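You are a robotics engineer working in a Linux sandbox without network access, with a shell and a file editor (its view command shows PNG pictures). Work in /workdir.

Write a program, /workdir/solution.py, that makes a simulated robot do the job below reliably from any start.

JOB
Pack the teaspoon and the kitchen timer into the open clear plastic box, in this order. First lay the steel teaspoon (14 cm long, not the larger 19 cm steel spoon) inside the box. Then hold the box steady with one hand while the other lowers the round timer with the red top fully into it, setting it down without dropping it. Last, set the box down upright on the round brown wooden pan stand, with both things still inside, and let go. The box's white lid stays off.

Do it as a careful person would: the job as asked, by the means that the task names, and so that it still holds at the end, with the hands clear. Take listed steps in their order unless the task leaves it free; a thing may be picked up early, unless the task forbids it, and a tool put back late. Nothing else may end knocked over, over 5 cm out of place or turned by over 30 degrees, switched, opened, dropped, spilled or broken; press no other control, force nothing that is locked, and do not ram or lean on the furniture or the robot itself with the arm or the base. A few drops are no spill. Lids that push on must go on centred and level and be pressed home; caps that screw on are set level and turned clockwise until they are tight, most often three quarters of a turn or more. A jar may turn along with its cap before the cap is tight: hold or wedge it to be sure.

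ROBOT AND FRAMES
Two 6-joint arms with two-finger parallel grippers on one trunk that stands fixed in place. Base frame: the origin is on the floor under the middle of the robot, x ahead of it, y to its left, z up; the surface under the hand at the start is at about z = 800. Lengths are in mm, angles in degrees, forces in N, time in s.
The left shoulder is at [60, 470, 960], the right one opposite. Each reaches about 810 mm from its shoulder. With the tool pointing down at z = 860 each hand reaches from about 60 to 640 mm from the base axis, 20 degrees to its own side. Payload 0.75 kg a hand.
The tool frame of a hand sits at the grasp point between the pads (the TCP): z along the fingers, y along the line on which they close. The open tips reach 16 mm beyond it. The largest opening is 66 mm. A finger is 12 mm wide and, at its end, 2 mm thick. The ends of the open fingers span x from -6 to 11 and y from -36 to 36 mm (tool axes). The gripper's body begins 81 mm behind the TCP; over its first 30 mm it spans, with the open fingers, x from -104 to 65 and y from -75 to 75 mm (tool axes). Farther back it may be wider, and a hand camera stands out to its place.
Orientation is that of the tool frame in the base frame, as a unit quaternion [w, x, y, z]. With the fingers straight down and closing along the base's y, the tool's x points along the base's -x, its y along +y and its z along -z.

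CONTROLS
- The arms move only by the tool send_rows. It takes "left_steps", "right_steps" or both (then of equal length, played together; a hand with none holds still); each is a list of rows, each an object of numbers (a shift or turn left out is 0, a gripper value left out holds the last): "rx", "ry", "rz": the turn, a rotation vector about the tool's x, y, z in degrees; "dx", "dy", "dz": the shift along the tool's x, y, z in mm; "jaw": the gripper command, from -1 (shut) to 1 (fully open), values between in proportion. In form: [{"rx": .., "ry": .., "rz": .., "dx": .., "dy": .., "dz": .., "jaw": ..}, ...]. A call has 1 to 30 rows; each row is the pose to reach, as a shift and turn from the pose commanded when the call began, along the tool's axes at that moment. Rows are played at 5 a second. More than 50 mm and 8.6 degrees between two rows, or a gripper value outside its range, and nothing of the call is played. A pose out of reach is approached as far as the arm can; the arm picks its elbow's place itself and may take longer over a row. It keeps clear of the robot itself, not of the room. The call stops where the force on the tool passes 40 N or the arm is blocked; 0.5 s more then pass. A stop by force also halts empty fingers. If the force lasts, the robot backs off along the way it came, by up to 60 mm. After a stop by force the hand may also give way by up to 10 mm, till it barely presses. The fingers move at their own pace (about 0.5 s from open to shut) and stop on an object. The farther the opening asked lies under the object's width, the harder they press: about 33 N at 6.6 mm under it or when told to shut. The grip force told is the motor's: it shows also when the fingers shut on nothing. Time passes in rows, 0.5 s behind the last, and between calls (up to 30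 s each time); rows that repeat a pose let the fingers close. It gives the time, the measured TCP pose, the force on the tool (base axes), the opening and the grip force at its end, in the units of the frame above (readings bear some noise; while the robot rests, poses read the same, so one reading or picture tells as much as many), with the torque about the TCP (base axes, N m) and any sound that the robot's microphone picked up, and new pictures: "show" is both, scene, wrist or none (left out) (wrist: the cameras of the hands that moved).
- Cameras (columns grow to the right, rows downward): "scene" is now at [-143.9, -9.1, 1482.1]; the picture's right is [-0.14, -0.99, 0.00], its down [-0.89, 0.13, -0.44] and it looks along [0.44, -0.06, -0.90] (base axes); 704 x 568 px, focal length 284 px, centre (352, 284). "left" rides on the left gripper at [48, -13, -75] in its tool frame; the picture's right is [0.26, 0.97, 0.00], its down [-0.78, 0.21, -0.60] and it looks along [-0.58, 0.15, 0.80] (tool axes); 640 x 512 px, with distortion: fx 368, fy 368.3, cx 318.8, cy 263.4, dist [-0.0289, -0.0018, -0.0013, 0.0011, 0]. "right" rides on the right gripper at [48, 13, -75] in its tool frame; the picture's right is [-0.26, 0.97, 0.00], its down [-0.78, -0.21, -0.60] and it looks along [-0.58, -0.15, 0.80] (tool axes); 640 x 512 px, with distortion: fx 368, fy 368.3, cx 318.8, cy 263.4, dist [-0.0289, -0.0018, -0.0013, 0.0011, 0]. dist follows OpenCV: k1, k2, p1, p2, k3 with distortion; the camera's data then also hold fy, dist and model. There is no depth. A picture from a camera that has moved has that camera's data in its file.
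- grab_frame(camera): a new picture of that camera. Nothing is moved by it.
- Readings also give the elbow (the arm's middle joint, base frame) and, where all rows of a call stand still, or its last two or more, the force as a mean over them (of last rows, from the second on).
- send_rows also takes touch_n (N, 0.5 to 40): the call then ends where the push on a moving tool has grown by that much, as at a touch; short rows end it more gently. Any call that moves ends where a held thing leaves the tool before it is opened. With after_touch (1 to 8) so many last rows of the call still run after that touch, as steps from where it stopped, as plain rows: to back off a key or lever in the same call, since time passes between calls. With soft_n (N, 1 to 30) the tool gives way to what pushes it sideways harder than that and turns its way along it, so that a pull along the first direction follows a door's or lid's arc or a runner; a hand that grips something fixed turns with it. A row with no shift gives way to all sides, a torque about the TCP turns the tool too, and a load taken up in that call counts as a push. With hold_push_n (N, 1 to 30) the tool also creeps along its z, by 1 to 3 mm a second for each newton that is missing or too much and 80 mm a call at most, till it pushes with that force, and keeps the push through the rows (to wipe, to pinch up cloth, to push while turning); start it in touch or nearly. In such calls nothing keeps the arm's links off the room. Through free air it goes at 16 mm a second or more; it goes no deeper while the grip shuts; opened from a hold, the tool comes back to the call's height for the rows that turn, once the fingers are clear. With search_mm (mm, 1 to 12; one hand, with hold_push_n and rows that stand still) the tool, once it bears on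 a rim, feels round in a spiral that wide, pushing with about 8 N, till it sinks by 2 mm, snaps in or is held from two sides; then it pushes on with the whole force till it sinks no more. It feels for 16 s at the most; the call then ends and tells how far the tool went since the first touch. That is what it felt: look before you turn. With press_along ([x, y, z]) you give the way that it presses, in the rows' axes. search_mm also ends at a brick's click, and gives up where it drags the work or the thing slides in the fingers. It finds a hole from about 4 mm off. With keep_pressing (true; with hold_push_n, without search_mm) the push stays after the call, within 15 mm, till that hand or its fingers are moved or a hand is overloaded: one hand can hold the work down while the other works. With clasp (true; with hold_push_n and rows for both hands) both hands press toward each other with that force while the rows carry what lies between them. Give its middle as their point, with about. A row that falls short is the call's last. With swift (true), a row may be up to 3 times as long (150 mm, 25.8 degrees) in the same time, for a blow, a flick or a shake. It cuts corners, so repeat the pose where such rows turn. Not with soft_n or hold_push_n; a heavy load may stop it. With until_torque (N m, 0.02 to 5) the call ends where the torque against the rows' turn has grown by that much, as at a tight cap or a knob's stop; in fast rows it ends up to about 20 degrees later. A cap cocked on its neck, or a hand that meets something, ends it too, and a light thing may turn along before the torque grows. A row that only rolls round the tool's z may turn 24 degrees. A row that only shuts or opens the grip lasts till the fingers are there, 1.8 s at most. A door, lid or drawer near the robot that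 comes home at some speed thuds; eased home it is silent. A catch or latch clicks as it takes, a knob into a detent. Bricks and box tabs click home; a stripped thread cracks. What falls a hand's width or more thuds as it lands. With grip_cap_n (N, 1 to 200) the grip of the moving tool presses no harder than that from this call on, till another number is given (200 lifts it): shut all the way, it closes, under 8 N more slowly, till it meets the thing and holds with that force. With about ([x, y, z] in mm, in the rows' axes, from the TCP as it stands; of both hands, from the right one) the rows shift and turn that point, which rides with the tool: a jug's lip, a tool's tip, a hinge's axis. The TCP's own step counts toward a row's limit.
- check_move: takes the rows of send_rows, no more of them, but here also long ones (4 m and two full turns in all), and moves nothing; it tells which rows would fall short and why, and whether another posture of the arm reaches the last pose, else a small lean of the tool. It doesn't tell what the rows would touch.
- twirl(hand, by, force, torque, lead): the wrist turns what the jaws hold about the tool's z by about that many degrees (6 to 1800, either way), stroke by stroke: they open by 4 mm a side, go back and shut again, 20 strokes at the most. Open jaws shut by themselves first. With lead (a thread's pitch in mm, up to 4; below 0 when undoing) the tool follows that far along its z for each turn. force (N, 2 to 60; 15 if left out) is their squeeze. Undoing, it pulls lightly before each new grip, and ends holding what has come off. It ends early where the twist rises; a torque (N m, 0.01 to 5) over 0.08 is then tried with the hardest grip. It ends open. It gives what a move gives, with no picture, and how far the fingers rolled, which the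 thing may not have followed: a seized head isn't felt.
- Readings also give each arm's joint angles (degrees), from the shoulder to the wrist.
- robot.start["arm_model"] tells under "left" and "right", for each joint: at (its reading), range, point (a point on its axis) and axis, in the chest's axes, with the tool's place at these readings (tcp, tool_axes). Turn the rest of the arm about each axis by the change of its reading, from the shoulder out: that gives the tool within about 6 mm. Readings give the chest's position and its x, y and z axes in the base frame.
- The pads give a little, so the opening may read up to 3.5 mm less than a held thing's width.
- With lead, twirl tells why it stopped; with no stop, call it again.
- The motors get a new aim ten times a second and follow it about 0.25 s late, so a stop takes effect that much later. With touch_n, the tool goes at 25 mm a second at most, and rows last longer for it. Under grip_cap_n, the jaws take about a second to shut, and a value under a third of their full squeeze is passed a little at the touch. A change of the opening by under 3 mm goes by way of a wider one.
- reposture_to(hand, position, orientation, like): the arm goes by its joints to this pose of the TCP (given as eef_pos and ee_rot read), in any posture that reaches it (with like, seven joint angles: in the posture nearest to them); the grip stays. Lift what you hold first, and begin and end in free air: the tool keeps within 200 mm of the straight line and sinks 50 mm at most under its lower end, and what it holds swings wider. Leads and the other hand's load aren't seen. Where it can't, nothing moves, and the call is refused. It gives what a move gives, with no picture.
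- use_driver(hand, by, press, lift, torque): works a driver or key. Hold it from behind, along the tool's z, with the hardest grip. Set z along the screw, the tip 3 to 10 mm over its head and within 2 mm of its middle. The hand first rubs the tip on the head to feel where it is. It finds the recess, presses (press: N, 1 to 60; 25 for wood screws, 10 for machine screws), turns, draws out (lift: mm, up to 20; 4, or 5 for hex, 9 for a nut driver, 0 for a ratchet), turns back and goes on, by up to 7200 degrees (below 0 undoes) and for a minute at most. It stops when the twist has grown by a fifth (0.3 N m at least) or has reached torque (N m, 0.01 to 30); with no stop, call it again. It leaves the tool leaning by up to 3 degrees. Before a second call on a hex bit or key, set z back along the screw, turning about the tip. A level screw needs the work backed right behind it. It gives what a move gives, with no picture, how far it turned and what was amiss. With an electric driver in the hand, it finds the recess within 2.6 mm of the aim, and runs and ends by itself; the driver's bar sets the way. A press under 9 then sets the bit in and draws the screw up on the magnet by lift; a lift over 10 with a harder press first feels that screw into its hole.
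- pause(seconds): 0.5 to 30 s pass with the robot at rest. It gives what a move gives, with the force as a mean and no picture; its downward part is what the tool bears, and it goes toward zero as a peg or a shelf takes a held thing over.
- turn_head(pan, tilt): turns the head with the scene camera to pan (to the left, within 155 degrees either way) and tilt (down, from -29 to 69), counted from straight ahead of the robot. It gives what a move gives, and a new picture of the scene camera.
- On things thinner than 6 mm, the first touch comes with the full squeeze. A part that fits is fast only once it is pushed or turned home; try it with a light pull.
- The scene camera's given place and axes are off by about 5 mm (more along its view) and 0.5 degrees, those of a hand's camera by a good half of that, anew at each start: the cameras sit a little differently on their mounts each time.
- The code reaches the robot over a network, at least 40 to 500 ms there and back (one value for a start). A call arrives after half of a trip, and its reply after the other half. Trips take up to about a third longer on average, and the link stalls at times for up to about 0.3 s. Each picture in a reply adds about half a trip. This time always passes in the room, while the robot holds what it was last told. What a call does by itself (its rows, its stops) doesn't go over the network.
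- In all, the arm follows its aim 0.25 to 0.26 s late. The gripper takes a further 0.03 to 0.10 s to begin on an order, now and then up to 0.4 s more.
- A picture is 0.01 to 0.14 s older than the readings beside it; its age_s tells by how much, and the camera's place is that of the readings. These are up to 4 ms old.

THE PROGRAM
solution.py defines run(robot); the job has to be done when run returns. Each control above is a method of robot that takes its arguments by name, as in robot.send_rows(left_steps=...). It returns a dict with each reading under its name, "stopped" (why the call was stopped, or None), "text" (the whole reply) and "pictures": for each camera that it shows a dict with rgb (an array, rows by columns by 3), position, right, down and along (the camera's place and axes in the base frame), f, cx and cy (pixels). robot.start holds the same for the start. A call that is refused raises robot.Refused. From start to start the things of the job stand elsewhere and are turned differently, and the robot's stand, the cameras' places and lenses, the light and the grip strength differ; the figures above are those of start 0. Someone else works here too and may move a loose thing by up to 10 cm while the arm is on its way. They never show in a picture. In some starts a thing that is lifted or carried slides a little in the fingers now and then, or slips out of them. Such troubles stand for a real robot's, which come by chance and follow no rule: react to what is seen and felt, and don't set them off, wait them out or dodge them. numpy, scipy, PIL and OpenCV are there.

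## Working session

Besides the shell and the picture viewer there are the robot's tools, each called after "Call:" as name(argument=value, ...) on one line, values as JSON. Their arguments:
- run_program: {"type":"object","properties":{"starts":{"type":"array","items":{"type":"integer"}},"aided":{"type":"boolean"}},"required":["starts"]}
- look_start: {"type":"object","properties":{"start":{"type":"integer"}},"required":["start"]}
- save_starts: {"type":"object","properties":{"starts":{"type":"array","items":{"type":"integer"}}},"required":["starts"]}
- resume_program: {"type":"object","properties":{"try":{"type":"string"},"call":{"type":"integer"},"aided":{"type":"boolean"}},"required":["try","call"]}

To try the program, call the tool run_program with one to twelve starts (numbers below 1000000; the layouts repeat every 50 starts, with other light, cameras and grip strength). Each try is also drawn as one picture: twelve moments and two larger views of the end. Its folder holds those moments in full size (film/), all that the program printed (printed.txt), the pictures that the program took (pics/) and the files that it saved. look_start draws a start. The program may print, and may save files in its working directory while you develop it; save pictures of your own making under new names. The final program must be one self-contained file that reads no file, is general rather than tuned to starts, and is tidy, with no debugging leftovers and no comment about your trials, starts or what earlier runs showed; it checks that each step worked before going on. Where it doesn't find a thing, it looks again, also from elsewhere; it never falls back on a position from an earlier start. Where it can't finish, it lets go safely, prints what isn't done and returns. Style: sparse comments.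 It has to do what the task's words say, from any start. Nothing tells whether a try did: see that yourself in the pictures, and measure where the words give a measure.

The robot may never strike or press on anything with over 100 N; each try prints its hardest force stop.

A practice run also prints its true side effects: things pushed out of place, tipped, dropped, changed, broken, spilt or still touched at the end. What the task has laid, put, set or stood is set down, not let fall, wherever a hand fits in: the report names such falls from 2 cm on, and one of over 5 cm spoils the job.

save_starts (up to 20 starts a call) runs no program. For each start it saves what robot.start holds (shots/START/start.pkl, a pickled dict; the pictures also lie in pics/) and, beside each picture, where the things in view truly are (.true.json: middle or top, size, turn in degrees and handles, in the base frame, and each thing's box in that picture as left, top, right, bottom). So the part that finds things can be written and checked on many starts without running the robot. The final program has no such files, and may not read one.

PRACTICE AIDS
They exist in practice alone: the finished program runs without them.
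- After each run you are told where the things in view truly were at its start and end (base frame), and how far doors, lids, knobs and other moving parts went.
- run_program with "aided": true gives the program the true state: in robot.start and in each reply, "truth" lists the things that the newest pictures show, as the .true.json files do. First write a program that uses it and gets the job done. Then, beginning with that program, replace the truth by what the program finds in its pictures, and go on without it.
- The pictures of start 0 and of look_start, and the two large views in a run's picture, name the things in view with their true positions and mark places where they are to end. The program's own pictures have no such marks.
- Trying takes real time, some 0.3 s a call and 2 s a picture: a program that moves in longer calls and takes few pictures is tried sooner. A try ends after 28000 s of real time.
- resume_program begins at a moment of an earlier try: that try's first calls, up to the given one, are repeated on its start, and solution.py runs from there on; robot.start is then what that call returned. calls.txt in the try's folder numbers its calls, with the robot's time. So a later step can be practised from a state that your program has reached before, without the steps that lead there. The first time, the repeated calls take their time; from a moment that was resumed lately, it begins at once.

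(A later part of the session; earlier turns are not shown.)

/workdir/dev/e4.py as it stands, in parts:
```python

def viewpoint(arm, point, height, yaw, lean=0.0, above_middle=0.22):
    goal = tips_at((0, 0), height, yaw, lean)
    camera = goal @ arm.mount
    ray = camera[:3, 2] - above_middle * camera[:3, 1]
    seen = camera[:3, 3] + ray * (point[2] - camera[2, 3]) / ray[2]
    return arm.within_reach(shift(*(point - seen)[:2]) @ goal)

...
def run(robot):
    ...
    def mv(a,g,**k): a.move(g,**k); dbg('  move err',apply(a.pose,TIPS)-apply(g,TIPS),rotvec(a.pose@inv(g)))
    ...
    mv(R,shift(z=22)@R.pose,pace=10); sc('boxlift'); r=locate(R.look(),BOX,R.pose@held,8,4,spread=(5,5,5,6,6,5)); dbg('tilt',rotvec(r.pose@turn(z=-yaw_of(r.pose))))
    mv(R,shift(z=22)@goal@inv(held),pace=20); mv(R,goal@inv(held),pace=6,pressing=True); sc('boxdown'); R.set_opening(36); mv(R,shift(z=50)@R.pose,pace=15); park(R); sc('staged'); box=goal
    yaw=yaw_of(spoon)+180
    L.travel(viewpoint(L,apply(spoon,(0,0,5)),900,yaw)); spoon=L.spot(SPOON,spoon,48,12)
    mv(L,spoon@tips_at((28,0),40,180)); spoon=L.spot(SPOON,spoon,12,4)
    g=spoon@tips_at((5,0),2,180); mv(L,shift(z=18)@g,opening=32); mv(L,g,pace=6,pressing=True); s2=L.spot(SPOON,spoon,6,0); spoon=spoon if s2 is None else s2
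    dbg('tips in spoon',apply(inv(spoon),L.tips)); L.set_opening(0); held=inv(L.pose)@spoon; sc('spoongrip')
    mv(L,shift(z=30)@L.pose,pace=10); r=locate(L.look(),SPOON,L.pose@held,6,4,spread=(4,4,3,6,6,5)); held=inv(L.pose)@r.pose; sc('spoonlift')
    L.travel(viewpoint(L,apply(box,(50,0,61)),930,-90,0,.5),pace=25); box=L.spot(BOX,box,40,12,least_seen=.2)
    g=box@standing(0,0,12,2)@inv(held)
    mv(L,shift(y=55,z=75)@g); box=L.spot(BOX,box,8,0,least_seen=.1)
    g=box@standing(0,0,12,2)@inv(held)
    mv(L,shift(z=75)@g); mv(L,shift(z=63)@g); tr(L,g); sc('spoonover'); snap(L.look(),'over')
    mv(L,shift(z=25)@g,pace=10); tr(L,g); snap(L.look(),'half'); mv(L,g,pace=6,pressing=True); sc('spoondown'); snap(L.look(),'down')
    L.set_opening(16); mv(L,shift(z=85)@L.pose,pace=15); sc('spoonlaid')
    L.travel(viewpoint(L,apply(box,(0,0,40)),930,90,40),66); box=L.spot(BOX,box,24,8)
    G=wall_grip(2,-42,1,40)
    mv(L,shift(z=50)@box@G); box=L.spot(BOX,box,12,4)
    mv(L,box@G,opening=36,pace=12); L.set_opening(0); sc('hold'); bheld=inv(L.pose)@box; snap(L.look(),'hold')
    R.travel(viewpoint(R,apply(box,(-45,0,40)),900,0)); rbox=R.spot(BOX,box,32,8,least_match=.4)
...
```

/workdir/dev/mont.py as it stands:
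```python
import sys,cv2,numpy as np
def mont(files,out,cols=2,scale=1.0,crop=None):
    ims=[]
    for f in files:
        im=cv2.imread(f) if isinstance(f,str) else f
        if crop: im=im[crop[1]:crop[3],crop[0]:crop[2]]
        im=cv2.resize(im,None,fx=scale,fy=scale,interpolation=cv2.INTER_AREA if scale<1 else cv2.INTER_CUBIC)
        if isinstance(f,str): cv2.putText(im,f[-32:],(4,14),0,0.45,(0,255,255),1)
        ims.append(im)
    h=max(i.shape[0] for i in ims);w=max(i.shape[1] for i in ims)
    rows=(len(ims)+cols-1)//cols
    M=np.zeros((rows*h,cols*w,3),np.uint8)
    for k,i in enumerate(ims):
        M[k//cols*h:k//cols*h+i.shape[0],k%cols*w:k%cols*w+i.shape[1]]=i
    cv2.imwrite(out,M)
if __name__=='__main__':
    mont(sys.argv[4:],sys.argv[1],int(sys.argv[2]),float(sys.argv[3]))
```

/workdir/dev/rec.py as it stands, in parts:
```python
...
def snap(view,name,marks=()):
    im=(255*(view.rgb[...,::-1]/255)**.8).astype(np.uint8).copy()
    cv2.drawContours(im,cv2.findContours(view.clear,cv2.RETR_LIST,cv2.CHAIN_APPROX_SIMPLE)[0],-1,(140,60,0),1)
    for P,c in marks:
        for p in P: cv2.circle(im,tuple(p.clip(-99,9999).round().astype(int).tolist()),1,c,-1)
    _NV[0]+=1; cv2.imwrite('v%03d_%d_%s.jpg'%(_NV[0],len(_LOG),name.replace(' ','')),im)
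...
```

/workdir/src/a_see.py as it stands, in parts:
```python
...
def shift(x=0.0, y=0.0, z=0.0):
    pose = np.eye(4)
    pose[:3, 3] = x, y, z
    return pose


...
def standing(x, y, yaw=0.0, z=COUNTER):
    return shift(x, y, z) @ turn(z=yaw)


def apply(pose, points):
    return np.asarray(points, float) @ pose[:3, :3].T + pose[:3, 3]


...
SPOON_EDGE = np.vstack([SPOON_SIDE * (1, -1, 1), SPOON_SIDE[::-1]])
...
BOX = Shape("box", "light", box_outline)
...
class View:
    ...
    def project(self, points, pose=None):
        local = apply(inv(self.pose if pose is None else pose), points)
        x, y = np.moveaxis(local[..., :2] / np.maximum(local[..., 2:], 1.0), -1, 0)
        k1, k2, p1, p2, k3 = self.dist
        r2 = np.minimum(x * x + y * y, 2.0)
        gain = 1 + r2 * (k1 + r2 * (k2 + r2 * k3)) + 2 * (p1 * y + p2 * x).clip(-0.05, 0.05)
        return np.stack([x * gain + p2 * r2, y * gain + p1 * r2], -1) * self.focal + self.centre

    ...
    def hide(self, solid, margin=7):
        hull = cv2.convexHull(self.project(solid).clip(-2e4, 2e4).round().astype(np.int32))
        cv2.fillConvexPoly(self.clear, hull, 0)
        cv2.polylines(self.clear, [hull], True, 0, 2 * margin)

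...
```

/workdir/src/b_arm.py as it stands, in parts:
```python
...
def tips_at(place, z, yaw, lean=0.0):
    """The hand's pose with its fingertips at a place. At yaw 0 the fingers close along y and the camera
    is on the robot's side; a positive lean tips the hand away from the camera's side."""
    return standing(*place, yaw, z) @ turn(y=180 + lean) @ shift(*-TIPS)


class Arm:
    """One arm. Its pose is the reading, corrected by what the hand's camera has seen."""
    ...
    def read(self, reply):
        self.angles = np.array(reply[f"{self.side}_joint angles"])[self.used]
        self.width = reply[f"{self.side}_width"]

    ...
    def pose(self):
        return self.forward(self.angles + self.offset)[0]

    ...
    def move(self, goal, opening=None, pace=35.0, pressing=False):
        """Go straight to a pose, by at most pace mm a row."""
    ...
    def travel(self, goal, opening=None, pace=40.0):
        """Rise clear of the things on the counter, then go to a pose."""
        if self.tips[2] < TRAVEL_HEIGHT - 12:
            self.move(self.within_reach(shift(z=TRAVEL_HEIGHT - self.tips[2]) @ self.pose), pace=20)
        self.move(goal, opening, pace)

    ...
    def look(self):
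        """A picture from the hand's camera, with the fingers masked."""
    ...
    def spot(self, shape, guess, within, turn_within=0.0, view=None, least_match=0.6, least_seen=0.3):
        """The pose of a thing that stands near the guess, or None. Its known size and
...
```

```bash
cd /workdir && cat runs/006_start4/log.txt && python3 dev/mont.py /tmp/m.png 2 1 runs/006_start4/v016_39_box.jpg runs/006_start4/v017_41_box.jpg runs/006_start4/v014_35_teaspoon.jpg runs/006_start4/v015_36_scene_spoonlift.jpg
```

```text
left True [-2.7  1.9  5.7]
right True [ 2.8 -0.5 -1.1]
TRUTH #7 start w 66.0 66.0 | d box [326, 7, 830] y-139 t0 | spoon [415, 167, 807] y178 t0 | timer [440, -248, 817] y23 t0 0.0
  v002 #7 timer m0.99 s1.00 d [ 1.8  0.3 -0.   0.   0.   2.1] cam [-0. -0.  0. -0. -0. -0.]
  v003 #9 box m0.89 s0.97 d [11.9 -3.4 -0.  -0.   0.  -0.6] cam [ 0.6  1.2  2.   0.7 -0.5  0. ]
  move err [-3.  -1.  -4.9] [-0.4  0.7  0.4]
  v004 #11 box m0.73 s0.47 d [-1.1  1.4 -0.   0.  -0.  -0.1] cam [-0.4 -0.2  0.2 -0.1  0.   0.3]
  move err [-0.1  0.1  2.1] [-0.1  0.  -0.1]
TRUTH #14 boxgrip w 66.0 3.9 | d box [325, 8, 830] y-139 t0 | spoon [415, 167, 807] y178 t0 | timer [440, -248, 817] y23 t0 0.0
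  move err [ 1.2  1.3 -5. ] [ 0.2 -0.3 -0.1]
TRUTH #16 boxlift w 66.0 3.4 | d box [326, 10, 846] y-139 t3 | spoon [415, 167, 807] y178 t0 | timer [440, -248, 817] y23 t0 0.0
  v007 #17 box m0.79 s0.16 d [-2.4  2.1 -1.9  1.8  1.2  0.6] cam [-0.  0.  0.  0. -0.  0.]
tilt [1.9 0.9 0. ]
  move err [-1.8 -1.9  1. ] [-0.5  0.   0.2]
  move err [0.5 0.8 3.9] [ 0.6 -0.3  0.2]
TRUTH #20 boxdown w 66.0 3.4 | d box [318, 7, 832] y-87 t3 | spoon [415, 167, 807] y178 t0 | timer [440, -248, 817] y23 t0 0.0
  move err [0.3 1.1 2.3] [ 0.5 -0.3  0.2]
TRUTH #24 staged w 66.0 66.0 | d box [317, 7, 830] y-87 t0 | spoon [415, 167, 807] y178 t0 | timer [440, -248, 817] y23 t0 0.0
  v010 #26 teaspoon m0.96 s1.00 d [14.8 -0.3  0.   0.   0.   2.6] cam [ 5.7 -1.3 -0.3 -0.6 -2.6 -0.5]
  move err [-4.1  0.4  0. ] [ 0.2  0.2 -0.4]
  v011 #28 teaspoon m0.94 s1.00 d [ 2.8  4.3  0.1 -0.  -0.  -0. ] cam [ 0.4  1.8 -2.   0.9 -0.1 -0.5]
  move err [1.2 0.1 0.2] [-0.2  0.   0.3]
  move err [1.2 1.3 1.2] [0.2 0.2 0.2]
  v012 #31 teaspoon m0.96 s0.81 d [ 0.5  1.   0.  -0.  -0.   0. ] cam [-0.3  0.3 -0.1  0.2  0.1 -0.1]
tips in spoon [ 4.6 -0.8  3.1]
TRUTH #33 spoongrip w 4.7 66.0 | d box [317, 7, 830] y-87 t0 | spoon [415, 166, 807] y178 t1 | timer [440, -248, 817] y23 t0 0.0
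  move err [ 0.9  0.8 -4.1] [0.3 0.2 0.1]
  v014 #35 teaspoon m0.94 s0.24 d [-1.  -1.1  0.6 -0.4  0.7 -0.1] cam [-0. -0. -0. -0.  0. -0.]
TRUTH #36 spoonlift w 4.7 66.0 | d box [317, 7, 830] y-87 t0 | spoon [416, 166, 834] y178 t2 | timer [440, -248, 817] y23 t0 0.0
  v016 #39 box m0.89 s0.35 d [ 5.3 32.1  0.  -0.  -0.   4.6] cam [ 0.1  1.4 -1.   0.7 -0.1 -0.1]
  move err [-2.   4.  -3.3] [ 0.7  0.6 -0.5]
  v017 #41 box m0.15 s0.37 d [ 1.2 -3.2  0.  -0.  -0.   0.1] cam [-0.2  0.2 -0.1  0.1  0.  -0.1]
Traceback (most recent call last):
  File "solution.py", line 739, in run
    try: _run(_Rec(robot))
         ~~~~^^^^^^^^^^^^^
  File "solution.py", line 698, in run
    g=box@standing(0,0,12,2)@inv(held)
      ~~~^~~~~~~~~~~~~~~~~~~
ValueError: matmul: Input operand 0 does not have enough dimensions (has 0, gufunc core with signature (n?,k),(k,m?)->(n?,m?) requires 1)
```

View /tmp/m.png

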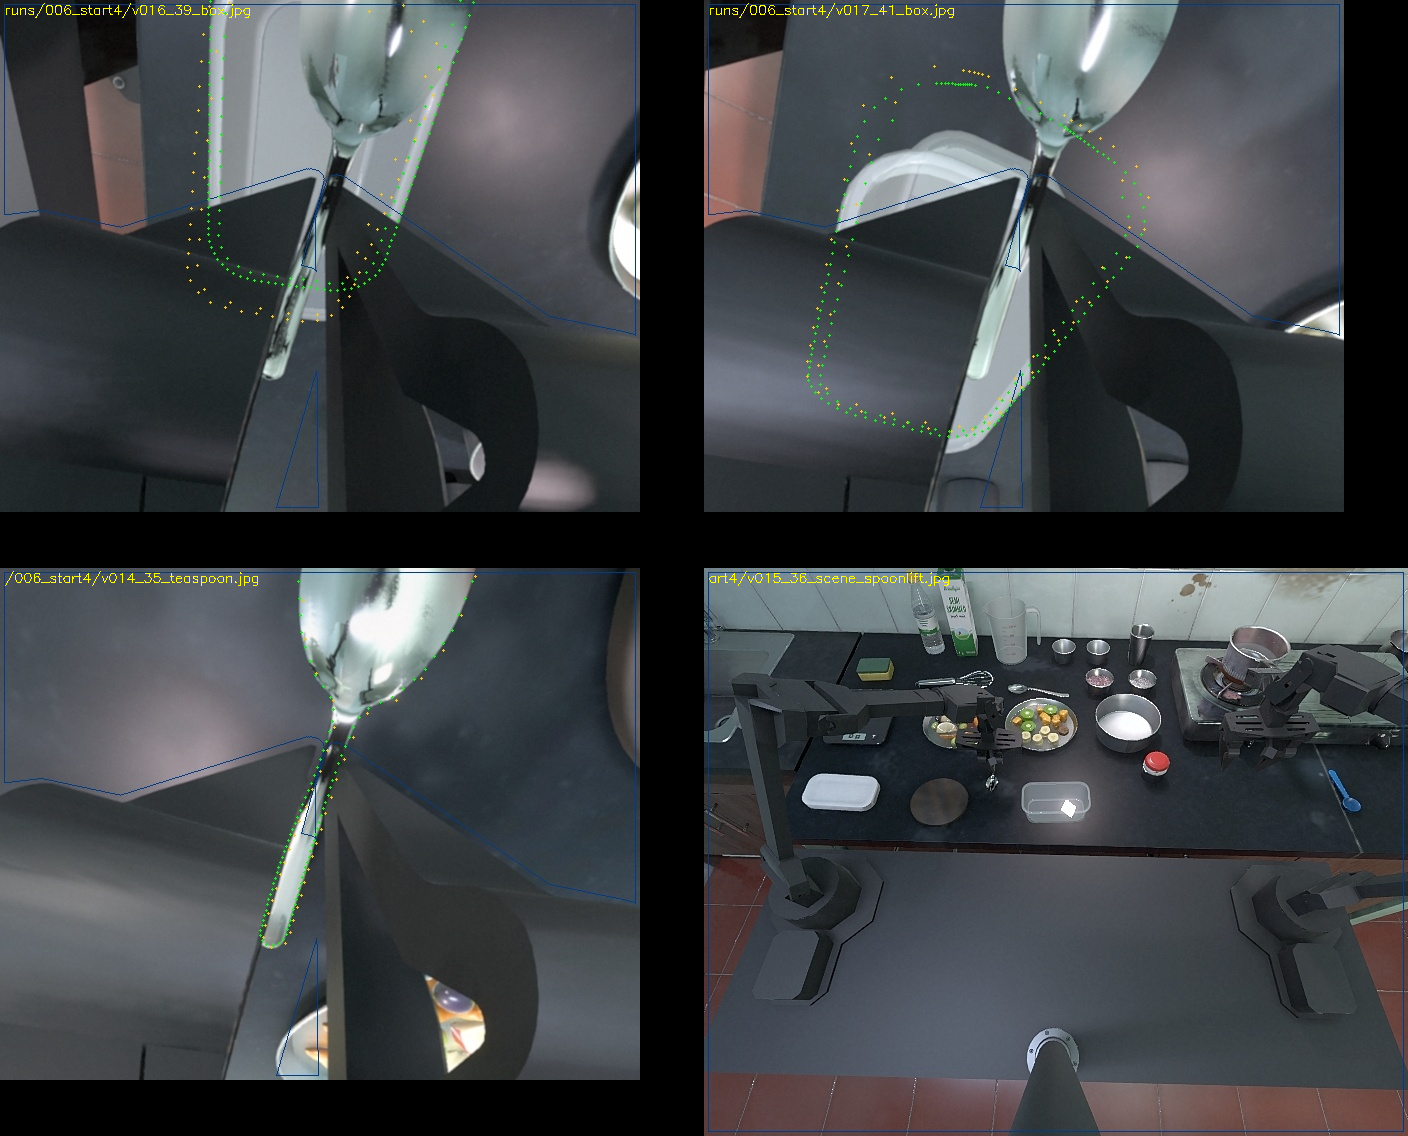

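```bash
cd /workdir && python3 - <<'E'
s=open('dev/e4.py').read()
s=s.replace("def viewpoint(arm, point, height, yaw, lean=0.0, above_middle=0.22):","def viewpoint(arm, point, height, yaw, lean=0.0, at=(0,-0.22)):")
s=s.replace("ray = camera[:3, 2] - above_middle * camera[:3, 1]","ray = camera[:3, :3] @ np.r_[at, 1]")
s=s.replace("""L.travel(viewpoint(L,apply(box,(50,0,61)),930,-90,0,.5),pace=25); box=L.spot(BOX,box,40,12,least_seen=.2)
    g=box@standing(0,0,12,2)@inv(held)
    mv(L,shift(y=55,z=75)@g); box=L.spot(BOX,box,8,0,least_seen=.1)
""","""L.travel(viewpoint(L,apply(box,(81,0,61)),930,-90,0,(-.4,-.56)),pace=25); v=L.look(); v.hide(apply(L.pose@held,SPOON_EDGE[SPOON_EDGE[:,0]>0])); box=L.spot(BOX,box,24,12,view=v,least_seen=.2)
""")
open('dev/e4.py','w').write(s)
E
cat src/a_see.py src/b_arm.py dev/e4.py dev/rec.py > solution.py
```

```text
(no output)
```

Call:
run_program(starts=[4], aided=true)

```text
start 4: the program crashed; ended at 124 s after 84 calls; force stops 0; side effects: timer is still touched; food box is still touched; picture: runs/007_start4/film.png
truly, at the start (base frame, mm): teaspoon middle [415.0, 167.0, 807.0], turned 178.0 degrees; food box middle [326.0, 7.0, 830.0], turned -139.0 degrees; kitchen timer middle [440.0, -248.0, 817.0], turned 23.0 degrees; wooden pan stand middle [332.0, 300.0, 807.0], turned -156.0 degrees; dial middle [440.0, -248.0, 848.0], turned to 0.0 degrees (shut 0.0, open 355.0); banana slice middle [546.0, 18.0, 818.0], turned -41.0 degrees; banana slice middle [552.0, 97.0, 818.0], turned 30.0 degrees; banana slice middle [542.0, 63.0, 818.0], turned -84.0 degrees; banana slice middle [546.0, 19.0, 809.0], turned -35.0 degrees; banana slice middle [552.0, 97.0, 809.0], turned 21.0 degrees; banana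 slice middle [543.0, 61.0, 809.0], turned -76.0 degrees; black grape middle [537.0, 270.0, 812.0], turned -111.0 degrees; green grape middle [549.0, 248.0, 812.0], turned 82.0 degrees; green grape middle [532.0, 293.0, 812.0], turned -24.0 degrees; black grape middle [566.0, 232.0, 812.0], turned 69.0 degrees; spoilt banana slice middle [584.0, -10.0, 809.0], turned 96.0 degrees
truly, at the end (base frame, mm): teaspoon middle [302.0, 11.0, 828.0], turned 83.0 degrees; food box middle [312.0, 13.0, 846.0], turned -96.0 degrees; kitchen timer middle [441.0, -248.0, 889.0], turned 23.0 degrees; wooden pan stand middle [332.0, 300.0, 807.0], turned -156.0 degrees; dial middle [441.0, -248.0, 919.0], turned to 0.0 degrees (shut 0.0, open 355.0); banana slice middle [542.0, 63.0, 818.0], turned -84.0 degrees; round cake mould middle [595.0, -185.0, 829.0], turned -90.0 degrees; banana slice middle [546.0, 18.0, 818.0], turned -41.0 degrees; banana slice middle [552.0, 97.0, 818.0], turned 30.0 degrees; banana slice middle [577.0, 43.0, 816.0], turned -34.0 degrees; kiwi slice middle [593.0, 92.0, 813.0], turned 170.0 degrees; spoilt banana slice middle [584.0, -10.0, 809.0], turned 96.0 degrees; mango cube middle [604.0, 13.0, 825.0], turned -153.0 degrees; steel plate of cut fruit middle [605.0, 55.0, 809.0], turned -90.0 degrees; mango cube middle [608.0, 40.0, 826.0], turned 87.0 degrees; mango cube middle [604.0, 11.0, 812.0], turned -151.0 degrees
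truly, parts that move: dial turns from 0 (shut) to 355 (open) degrees: 0 at the start, 0 to 0 on the way, 0 at the end; kitchen scale tare button slides from 0 (shut) to 2 (open) mm: -0 at the start, -0 to -0 on the way, -0 at the end; left burner knob turns from 0 (shut) to 140 (open) degrees: 0 at the start, 0 to 0 on the way, 0 at the end; left crockery cupboard door turns from 0 (shut) to 108 (open) degrees: 0 at the start, 0 to 0 on the way, 0 at the end
Traceback (most recent call last):
  File "solution.py", line 737, in run
    try: _run(_Rec(robot))
         ~~~~^^^^^^^^^^^^^
  File "solution.py", line 710, in run
    g=rbox@standing(-22,0,-90,8)@inv(held)
      ~~~~^~~~~~~~~~~~~~~~~~~~~~
ValueError: matmul: Input operand 0 does not have enough dimensions (has 0, gufunc core with signature (n?,k),(k,m?)->(n?,m?) requires 1)
```

```bash
cd /workdir && sed -n '28,$p' runs/007_start4/log.txt | cut -c1-170; ls runs/007_start4 | grep jpg | sed -n '16,$p' | tr '\n' ' '; cd runs/007_start4; python3 ../../dev/mont.py /tmp/m.png 3 0.8 v016* v018* v021* v023* v024* v025* v026* v027* v030*
```

```text
  v014 #35 teaspoon m0.93 s0.25 d [ 0.2 -0.7  0.9 -0.8  0.4  0.5] cam [-0. -0. -0. -0.  0. -0.]
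TRUTH #36 spoonlift w 4.7 66.0 | d box [318, 7, 830] y-87 t0 | spoon [417, 166, 833] y178 t1 | timer [440, -248, 817] y23 t0 0.0
  v016 #39 box m0.96 s0.39 d [11.2 14.7  0.  -0.   0.   4.5] cam [ 0.2  3.4 -0.1  1.9 -0.5 -0.4]
  move err [-1.8  0.3 -2. ] [ 0.1 -0.  -0.2]
  move err [-1.5  1.9 -0.6] [0.2 0.3 0. ]
  trim err [ 0.4  1.1 59.1] 3
TRUTH #45 spoonover w 4.7 66.0 | d box [318, 7, 830] y-87 t0 | spoon [320, 10, 868] y105 t2 | timer [440, -248, 817] y23 t0 0.0
  move err [ 0.1 -1.9  0.8] [-0.2 -0.1 -0.2]
  trim err [-0.3  1.3 22.1] 3
  move err [ 2.2 -3.   3.1] [-0.4 -0.3 -0.2]
TRUTH #53 spoondown w 4.7 66.0 | d box [319, 6, 830] y-86 t0 | spoon [322, 7, 811] y105 t2 | timer [440, -248, 817] y23 t0 0.0
  move err [ 3.1 -2.4 -0.3] [-0.3 -0.3  0.2]
TRUTH #57 spoonlaid w 15.9 66.0 | d box [322, 4, 830] y-83 t0 | spoon [322, 4, 811] y107 t13 | timer [440, -248, 817] y23 t0 0.0
  v023 #60 box m0.90 s0.78 d [-0.9 -7.3  0.   0.   0.   3.3] cam [-0.2  0.  -0.2 -0.  -0.4 -0.3]
  move err [ 0.1 -1.   4.7] [-0.5 -0.5 -0. ]
  v024 #62 box m0.84 s0.58 d [ 0.8  0.1  0.   0.   0.  -0.6] cam [-0.1 -0.4  0.4  0.  -0.8 -0.6]
  move err [ 0.9 -1.1  8.4] [-0.6  0.2  0.5]
TRUTH #65 hold w 10.4 66.0 | d box [311, 14, 846] y-96 t14 | spoon [301, 11, 828] y82 t26 | timer [440, -248, 817] y23 t0 0.0
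  v027 #68 box m0.34 s0.56 d [-5.9 -5.1 -0.  -0.  -0.  -5.7] cam [-0.2  0.3  0.5  0.1  0.   0. ]
  v028 #70 timer m1.00 s1.00 d [12.3 -8.4  0.   0.  -0.   1.6] cam [-1.7 -1.5 -2.  -0.3  0.4  0.2]
  move err [0.1 0.8 2.3] [ 0.1 -0.1  0.3]
  v029 #72 timer m1.00 s1.00 d [ 1.   0.8  0.1  0.  -0.  -1.8] cam [ 0.5 -0.1 -0.8 -0.2 -0.1  0.1]
  trim err [-0.2 -0.2 49.6] 0
  move err [-1.1 -0.9 -0.6] [ 0.1  0.3 -0.7]
  trim err [ 1.   0.3 28.4] 3
  v030 #77 timer m1.00 s0.92 d [ 0.1 -0.4 -0.   0.   0.  -2.1] cam [-0.  -0.1  0.1 -0.  -0.1  0. ]
timer in hand [ 1.1 -0.5  0.6]
  move err [-0.6 -0.5 -0.8] [-0.1  0.4 -0.1]
TRUTH #79 timerround w 10.4 66.0 | d box [312, 13, 846] y-96 t14 | spoon [302, 11, 828] y83 t26 | timer [440, -248, 817] y23 t0 0.0
TRUTH #81 timergrip w 10.4 61.1 | d box [312, 13, 846] y-96 t14 | spoon [302, 11, 828] y83 t26 | timer [440, -249, 817] y23 t0 0.0
  move err [ 0.9  0.5 -4. ] [-0.2  0.3 -0. ]
  v033 #83 timer m1.00 s0.66 d [-0.1 -1.1 -0.1 -0.4  0.3 -0. ] cam [ 0.  0.  0.  0. -0.  0.]
TRUTH #84 timerlift w 10.4 61.1 | d box [312, 13, 846] y-96 t14 | spoon [302, 11, 828] y83 t26 | timer [441, -248, 888] y23 t0 0.0
Traceback (most recent call last):
  File "solution.py", line 737, in run
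    try: _run(_Rec(robot))
         ~~~~^^^^^^^^^^^^^
  File "solution.py", line 710, in run
    g=rbox@standing(-22,0,-90,8)@inv(held)
      ~~~~^~~~~~~~~~~~~~~~~~~~~~
ValueError: matmul: Input operand 0 does not have enough dimensions (has 0, gufunc core with signature (n?,k),(k,m?)->(n?,m?) requires 1)

v016_39_box.jpg v017_45_scene_spoonover.jpg v018_46_over.jpg v019_51_half.jpg v020_53_scene_spoondown.jpg v021_54_down.jpg v022_57_scene_spoonlaid.jpg v023_60_box.jpg v024_62_box.jpg v025_65_scene_hold.jpg v026_66_hold.jpg v027_68_box.jpg v028_70_timer.jpg v029_72_timer.jpg v030_77_timer.jpg v031_79_scene_timerround.jpg v032_81_scene_timergrip.jpg v033_83_timer.jpg v034_84_scene_timerlift.jpg 
```

View /tmp/m.png

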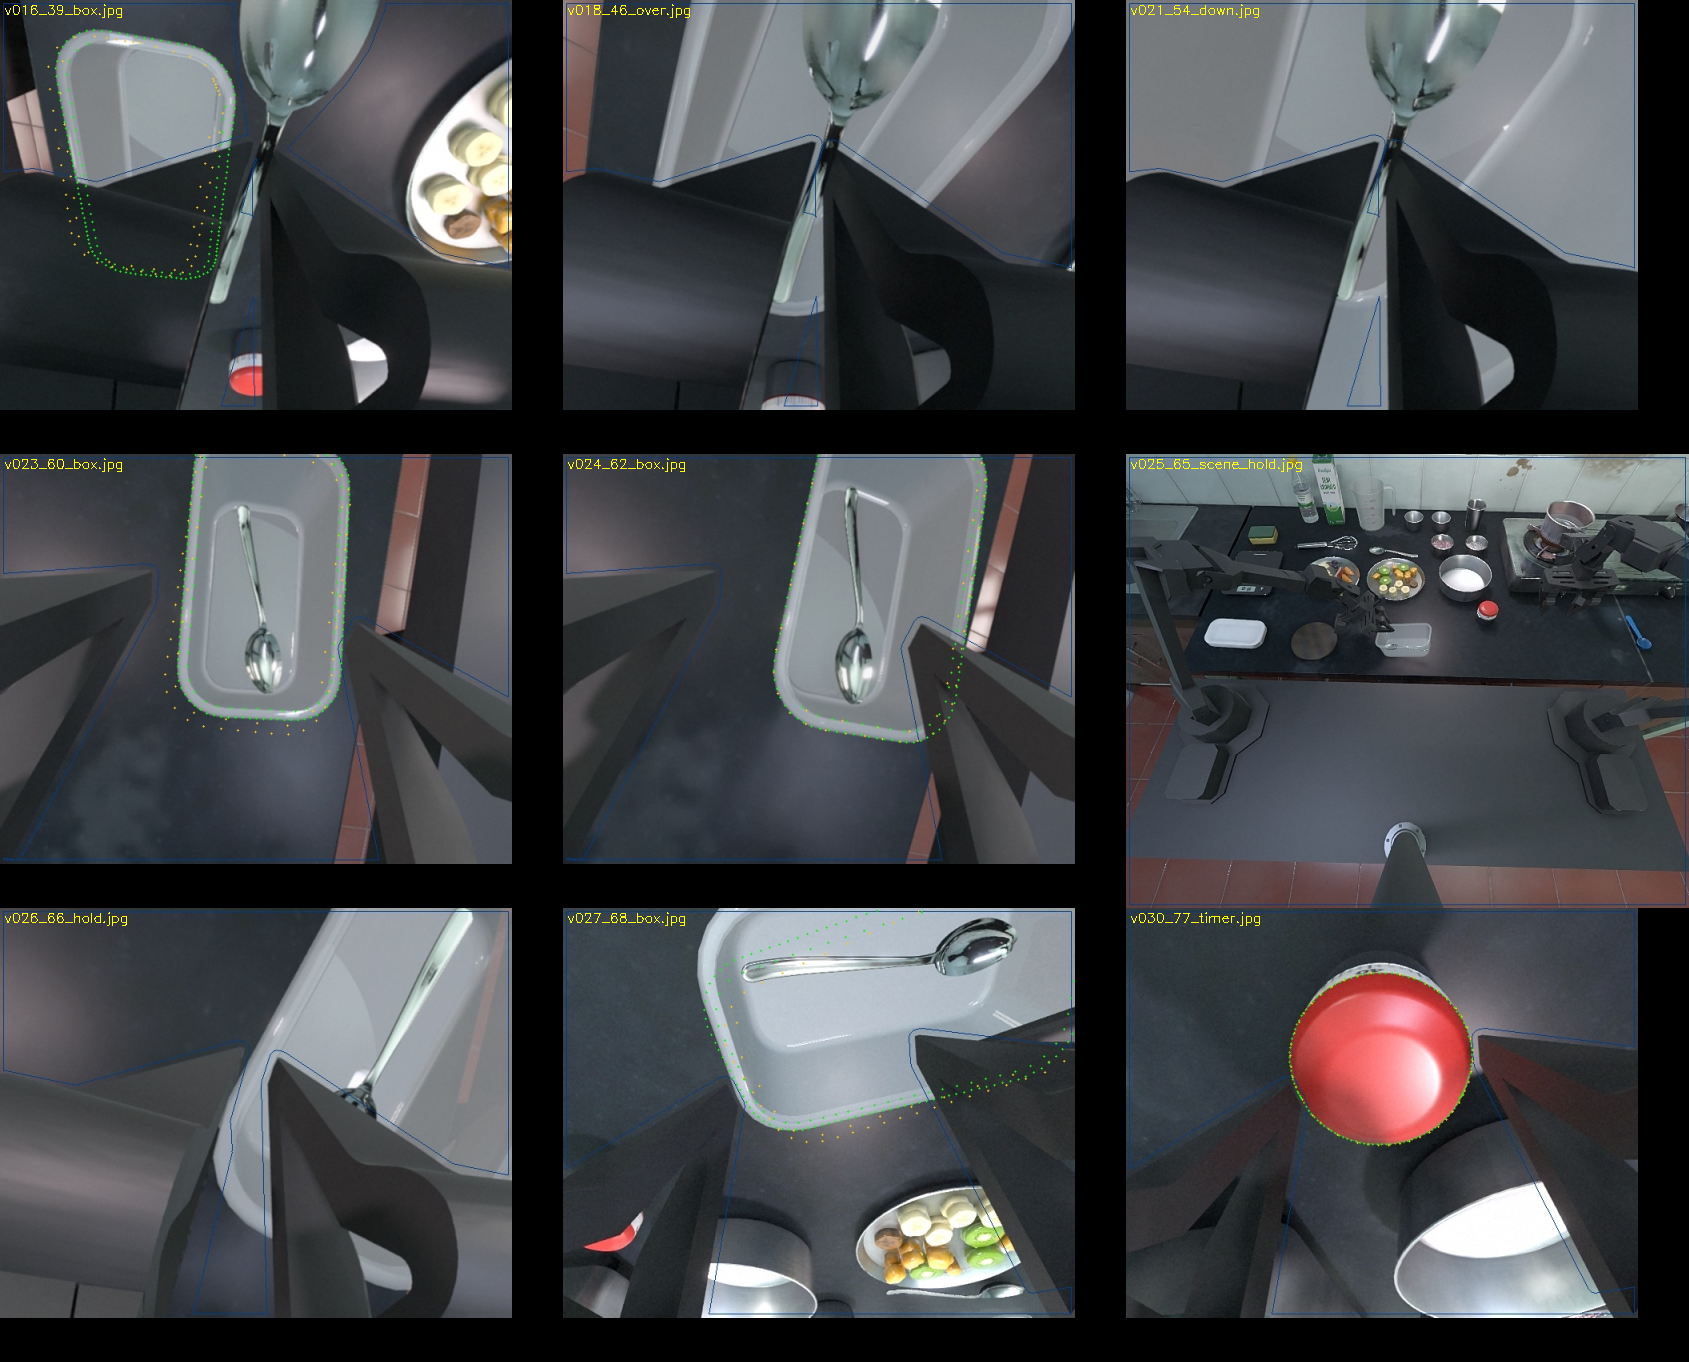

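```bash
cd /workdir && ls runs/007_start4/film runs/007_start4/pics | tr '\n' ' '; python3 - <<'E'
import cv2,glob
fs=sorted(glob.glob('/workdir/runs/007_start4/film/*.*'))
for f in fs: print(f, cv2.imread(f).shape)
E
```

```text
runs/007_start4/film: 00_0s.png 01_14s.png 02_29s.png 03_37s.png 04_46s.png 05_57s.png 06_70s.png 07_79s.png 08_92s.png 09_108s.png 10_118s.png 11_124s.png  runs/007_start4/pics: 000_left.json 000_left.png 000_right.json 000_right.png 000_scene.json 000_scene.png 002_left.json 002_left.png 006_right.json 006_right.png 009_scene.json 009_scene.png 012_right.json 012_right.png 014_right.json 014_right.png 018_scene.json 018_scene.png 020_scene.json 020_scene.png 021_right.json 021_right.png 025_scene.json 025_scene.png 030_scene.json 030_scene.png 032_left.json 032_left.png 034_left.json 034_left.png 038_left.json 038_left.png 040_scene.json 040_scene.png 042_left.json 042_left.png 043_scene.json 043_scene.png 047_left.json 047_left.png 054_scene.json 054_scene.png 055_left.json 055_left.png 061_left.json 061_left.png 063_scene.json 063_scene.png 064_left.json 064_left.png 067_scene.json 067_scene.png 071_left.json 071_left.png 073_left.json 073_left.png 077_scene.json 077_scene.png 078_left.json 078_left.png 080_right.json 080_right.png 083_right.json 083_right.png 085_right.json 085_right.png 091_right.json 091_right.png 093_scene.json 093_scene.png 095_scene.json 095_scene.png 097_right.json 097_right.png 098_scene.json 098_scene.png /workdir/runs/007_start4/film/00_0s.png (400, 640, 3)
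/workdir/runs/007_start4/film/01_14s.png (400, 640, 3)
/workdir/runs/007_start4/film/02_29s.png (400, 640, 3)
/workdir/runs/007_start4/film/03_37s.png (400, 640, 3)
/workdir/runs/007_start4/film/04_46s.png (400, 640, 3)
/workdir/runs/007_start4/film/05_57s.png (400, 640, 3)
/workdir/runs/007_start4/film/06_70s.png (400, 640, 3)
/workdir/runs/007_start4/film/07_79s.png (400, 640, 3)
/workdir/runs/007_start4/film/08_92s.png (400, 640, 3)
/workdir/runs/007_start4/film/09_108s.png (400, 640, 3)
/workdir/runs/007_start4/film/10_118s.png (400, 640, 3)
/workdir/runs/007_start4/film/11_124s.png (400, 640, 3)
```

View /workdir/runs/007_start4/film.png

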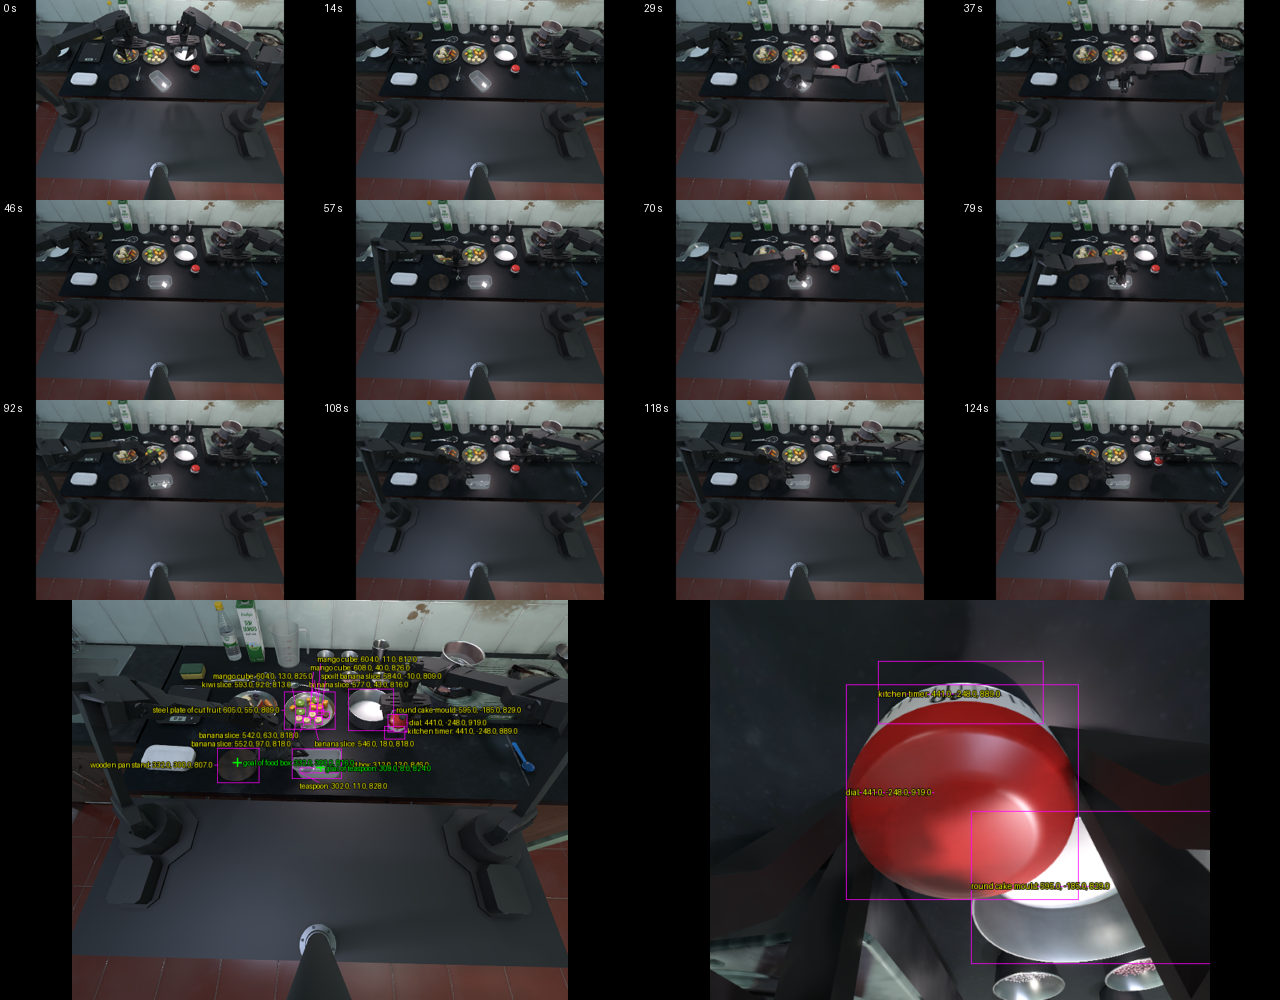

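```bash
cd /workdir && cat > dev/e5.py <<'E'


def run(robot):
    L,R=A=[Arm(robot,h) for h in ('left','right')]
    R.move(tips_at((330,-300),1050,0),66)
    R.move(tips_at((330,-110),1080,70,-52),66)
    for yaw in (70,-20,-110):
        L.move(tips_at((380,50),1000,yaw),40)
        v=R.look(); 
        import pickle; pickle.dump((v,L.pose),open('view%d.pkl'%yaw,'wb')) if 0 else None
        P=[]
        for x in range(-120,81,20):
            for z in range(-220,21,20): P.append((x,0,z) if yaw==-20 else (0,x+20,z))
        snap(v,'hand%d'%yaw,[(v.project(apply(L.pose,P)),(0,255,0)),(v.project(apply(L.pose,[(0,0,0),(0,0,-100)])),(0,0,255))])
E
cat src/a_see.py src/b_arm.py dev/e5.py dev/rec.py > solution.py
```

```text
(no output)
```

Call:
run_program(starts=[4], aided=true)

```text
start 4: the program ran to its end; ended at 20 s after 8 calls; force stops 0; side effects: none; picture: runs/008_start4/film.png
truly, at the start (base frame, mm): teaspoon middle [415.0, 167.0, 807.0], turned 178.0 degrees; food box middle [326.0, 7.0, 830.0], turned -139.0 degrees; kitchen timer middle [440.0, -248.0, 817.0], turned 23.0 degrees; wooden pan stand middle [332.0, 300.0, 807.0], turned -156.0 degrees; dial middle [440.0, -248.0, 848.0], turned to 0.0 degrees (shut 0.0, open 355.0); banana slice middle [546.0, 18.0, 818.0], turned -41.0 degrees; banana slice middle [552.0, 97.0, 818.0], turned 30.0 degrees; banana slice middle [542.0, 63.0, 818.0], turned -84.0 degrees; banana slice middle [546.0, 19.0, 809.0], turned -35.0 degrees; banana slice middle [552.0, 97.0, 809.0], turned 21.0 degrees; banana slice middle [543.0, 61.0, 809.0], turned -76.0 degrees; black grape middle [537.0, 270.0, 812.0], turned -111.0 degrees; green grape middle [549.0, 248.0, 812.0],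 turned 82.0 degrees; green grape middle [532.0, 293.0, 812.0], turned -24.0 degrees; black grape middle [566.0, 232.0, 812.0], turned 69.0 degrees; spoilt banana slice middle [584.0, -10.0, 809.0], turned 96.0 degrees
truly, at the end (base frame, mm): teaspoon middle [415.0, 167.0, 807.0], turned 178.0 degrees; food box middle [326.0, 7.0, 830.0], turned -139.0 degrees; kitchen timer middle [440.0, -248.0, 817.0], turned 23.0 degrees; wooden pan stand middle [332.0, 300.0, 807.0], turned -156.0 degrees; banana slice middle [542.0, 63.0, 818.0], turned -84.0 degrees; banana slice middle [546.0, 18.0, 818.0], turned -41.0 degrees; banana slice middle [543.0, 61.0, 809.0], turned -76.0 degrees; banana slice middle [546.0, 19.0, 809.0], turned -35.0 degrees; banana slice middle [552.0, 97.0, 818.0], turned 30.0 degrees; banana slice middle [552.0, 97.0, 809.0], turned 21.0 degrees; banana slice middle [577.0, 43.0, 816.0], turned -34.0 degrees; banana slice middle [573.0, 45.0, 808.0], turned -27.0 degrees; spoilt banana slice middle [584.0, -10.0, 809.0], turned 96.0 degrees; mango cube middle [604.0, 13.0, 825.0], turned -153.0 degrees; dial middle [440.0, -248.0, 848.0], turned to 0.0 degrees (shut 0.0, open 355.0); mango cube middle [608.0, 40.0, 826.0], turned 87.0 degrees
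truly, parts that move: dial turns from 0 (shut) to 355 (open) degrees: 0 at the start, 0 to 0 on the way, 0 at the end; left burner knob turns from 0 (shut) to 140 (open) degrees: 0 at the start, 0 to 0 on the way, 0 at the end
```

```bash
cd /workdir/runs/008_start4 && python3 ../../dev/mont.py /tmp/m.png 2 1.3 v00*
```

```text
(no output)
```

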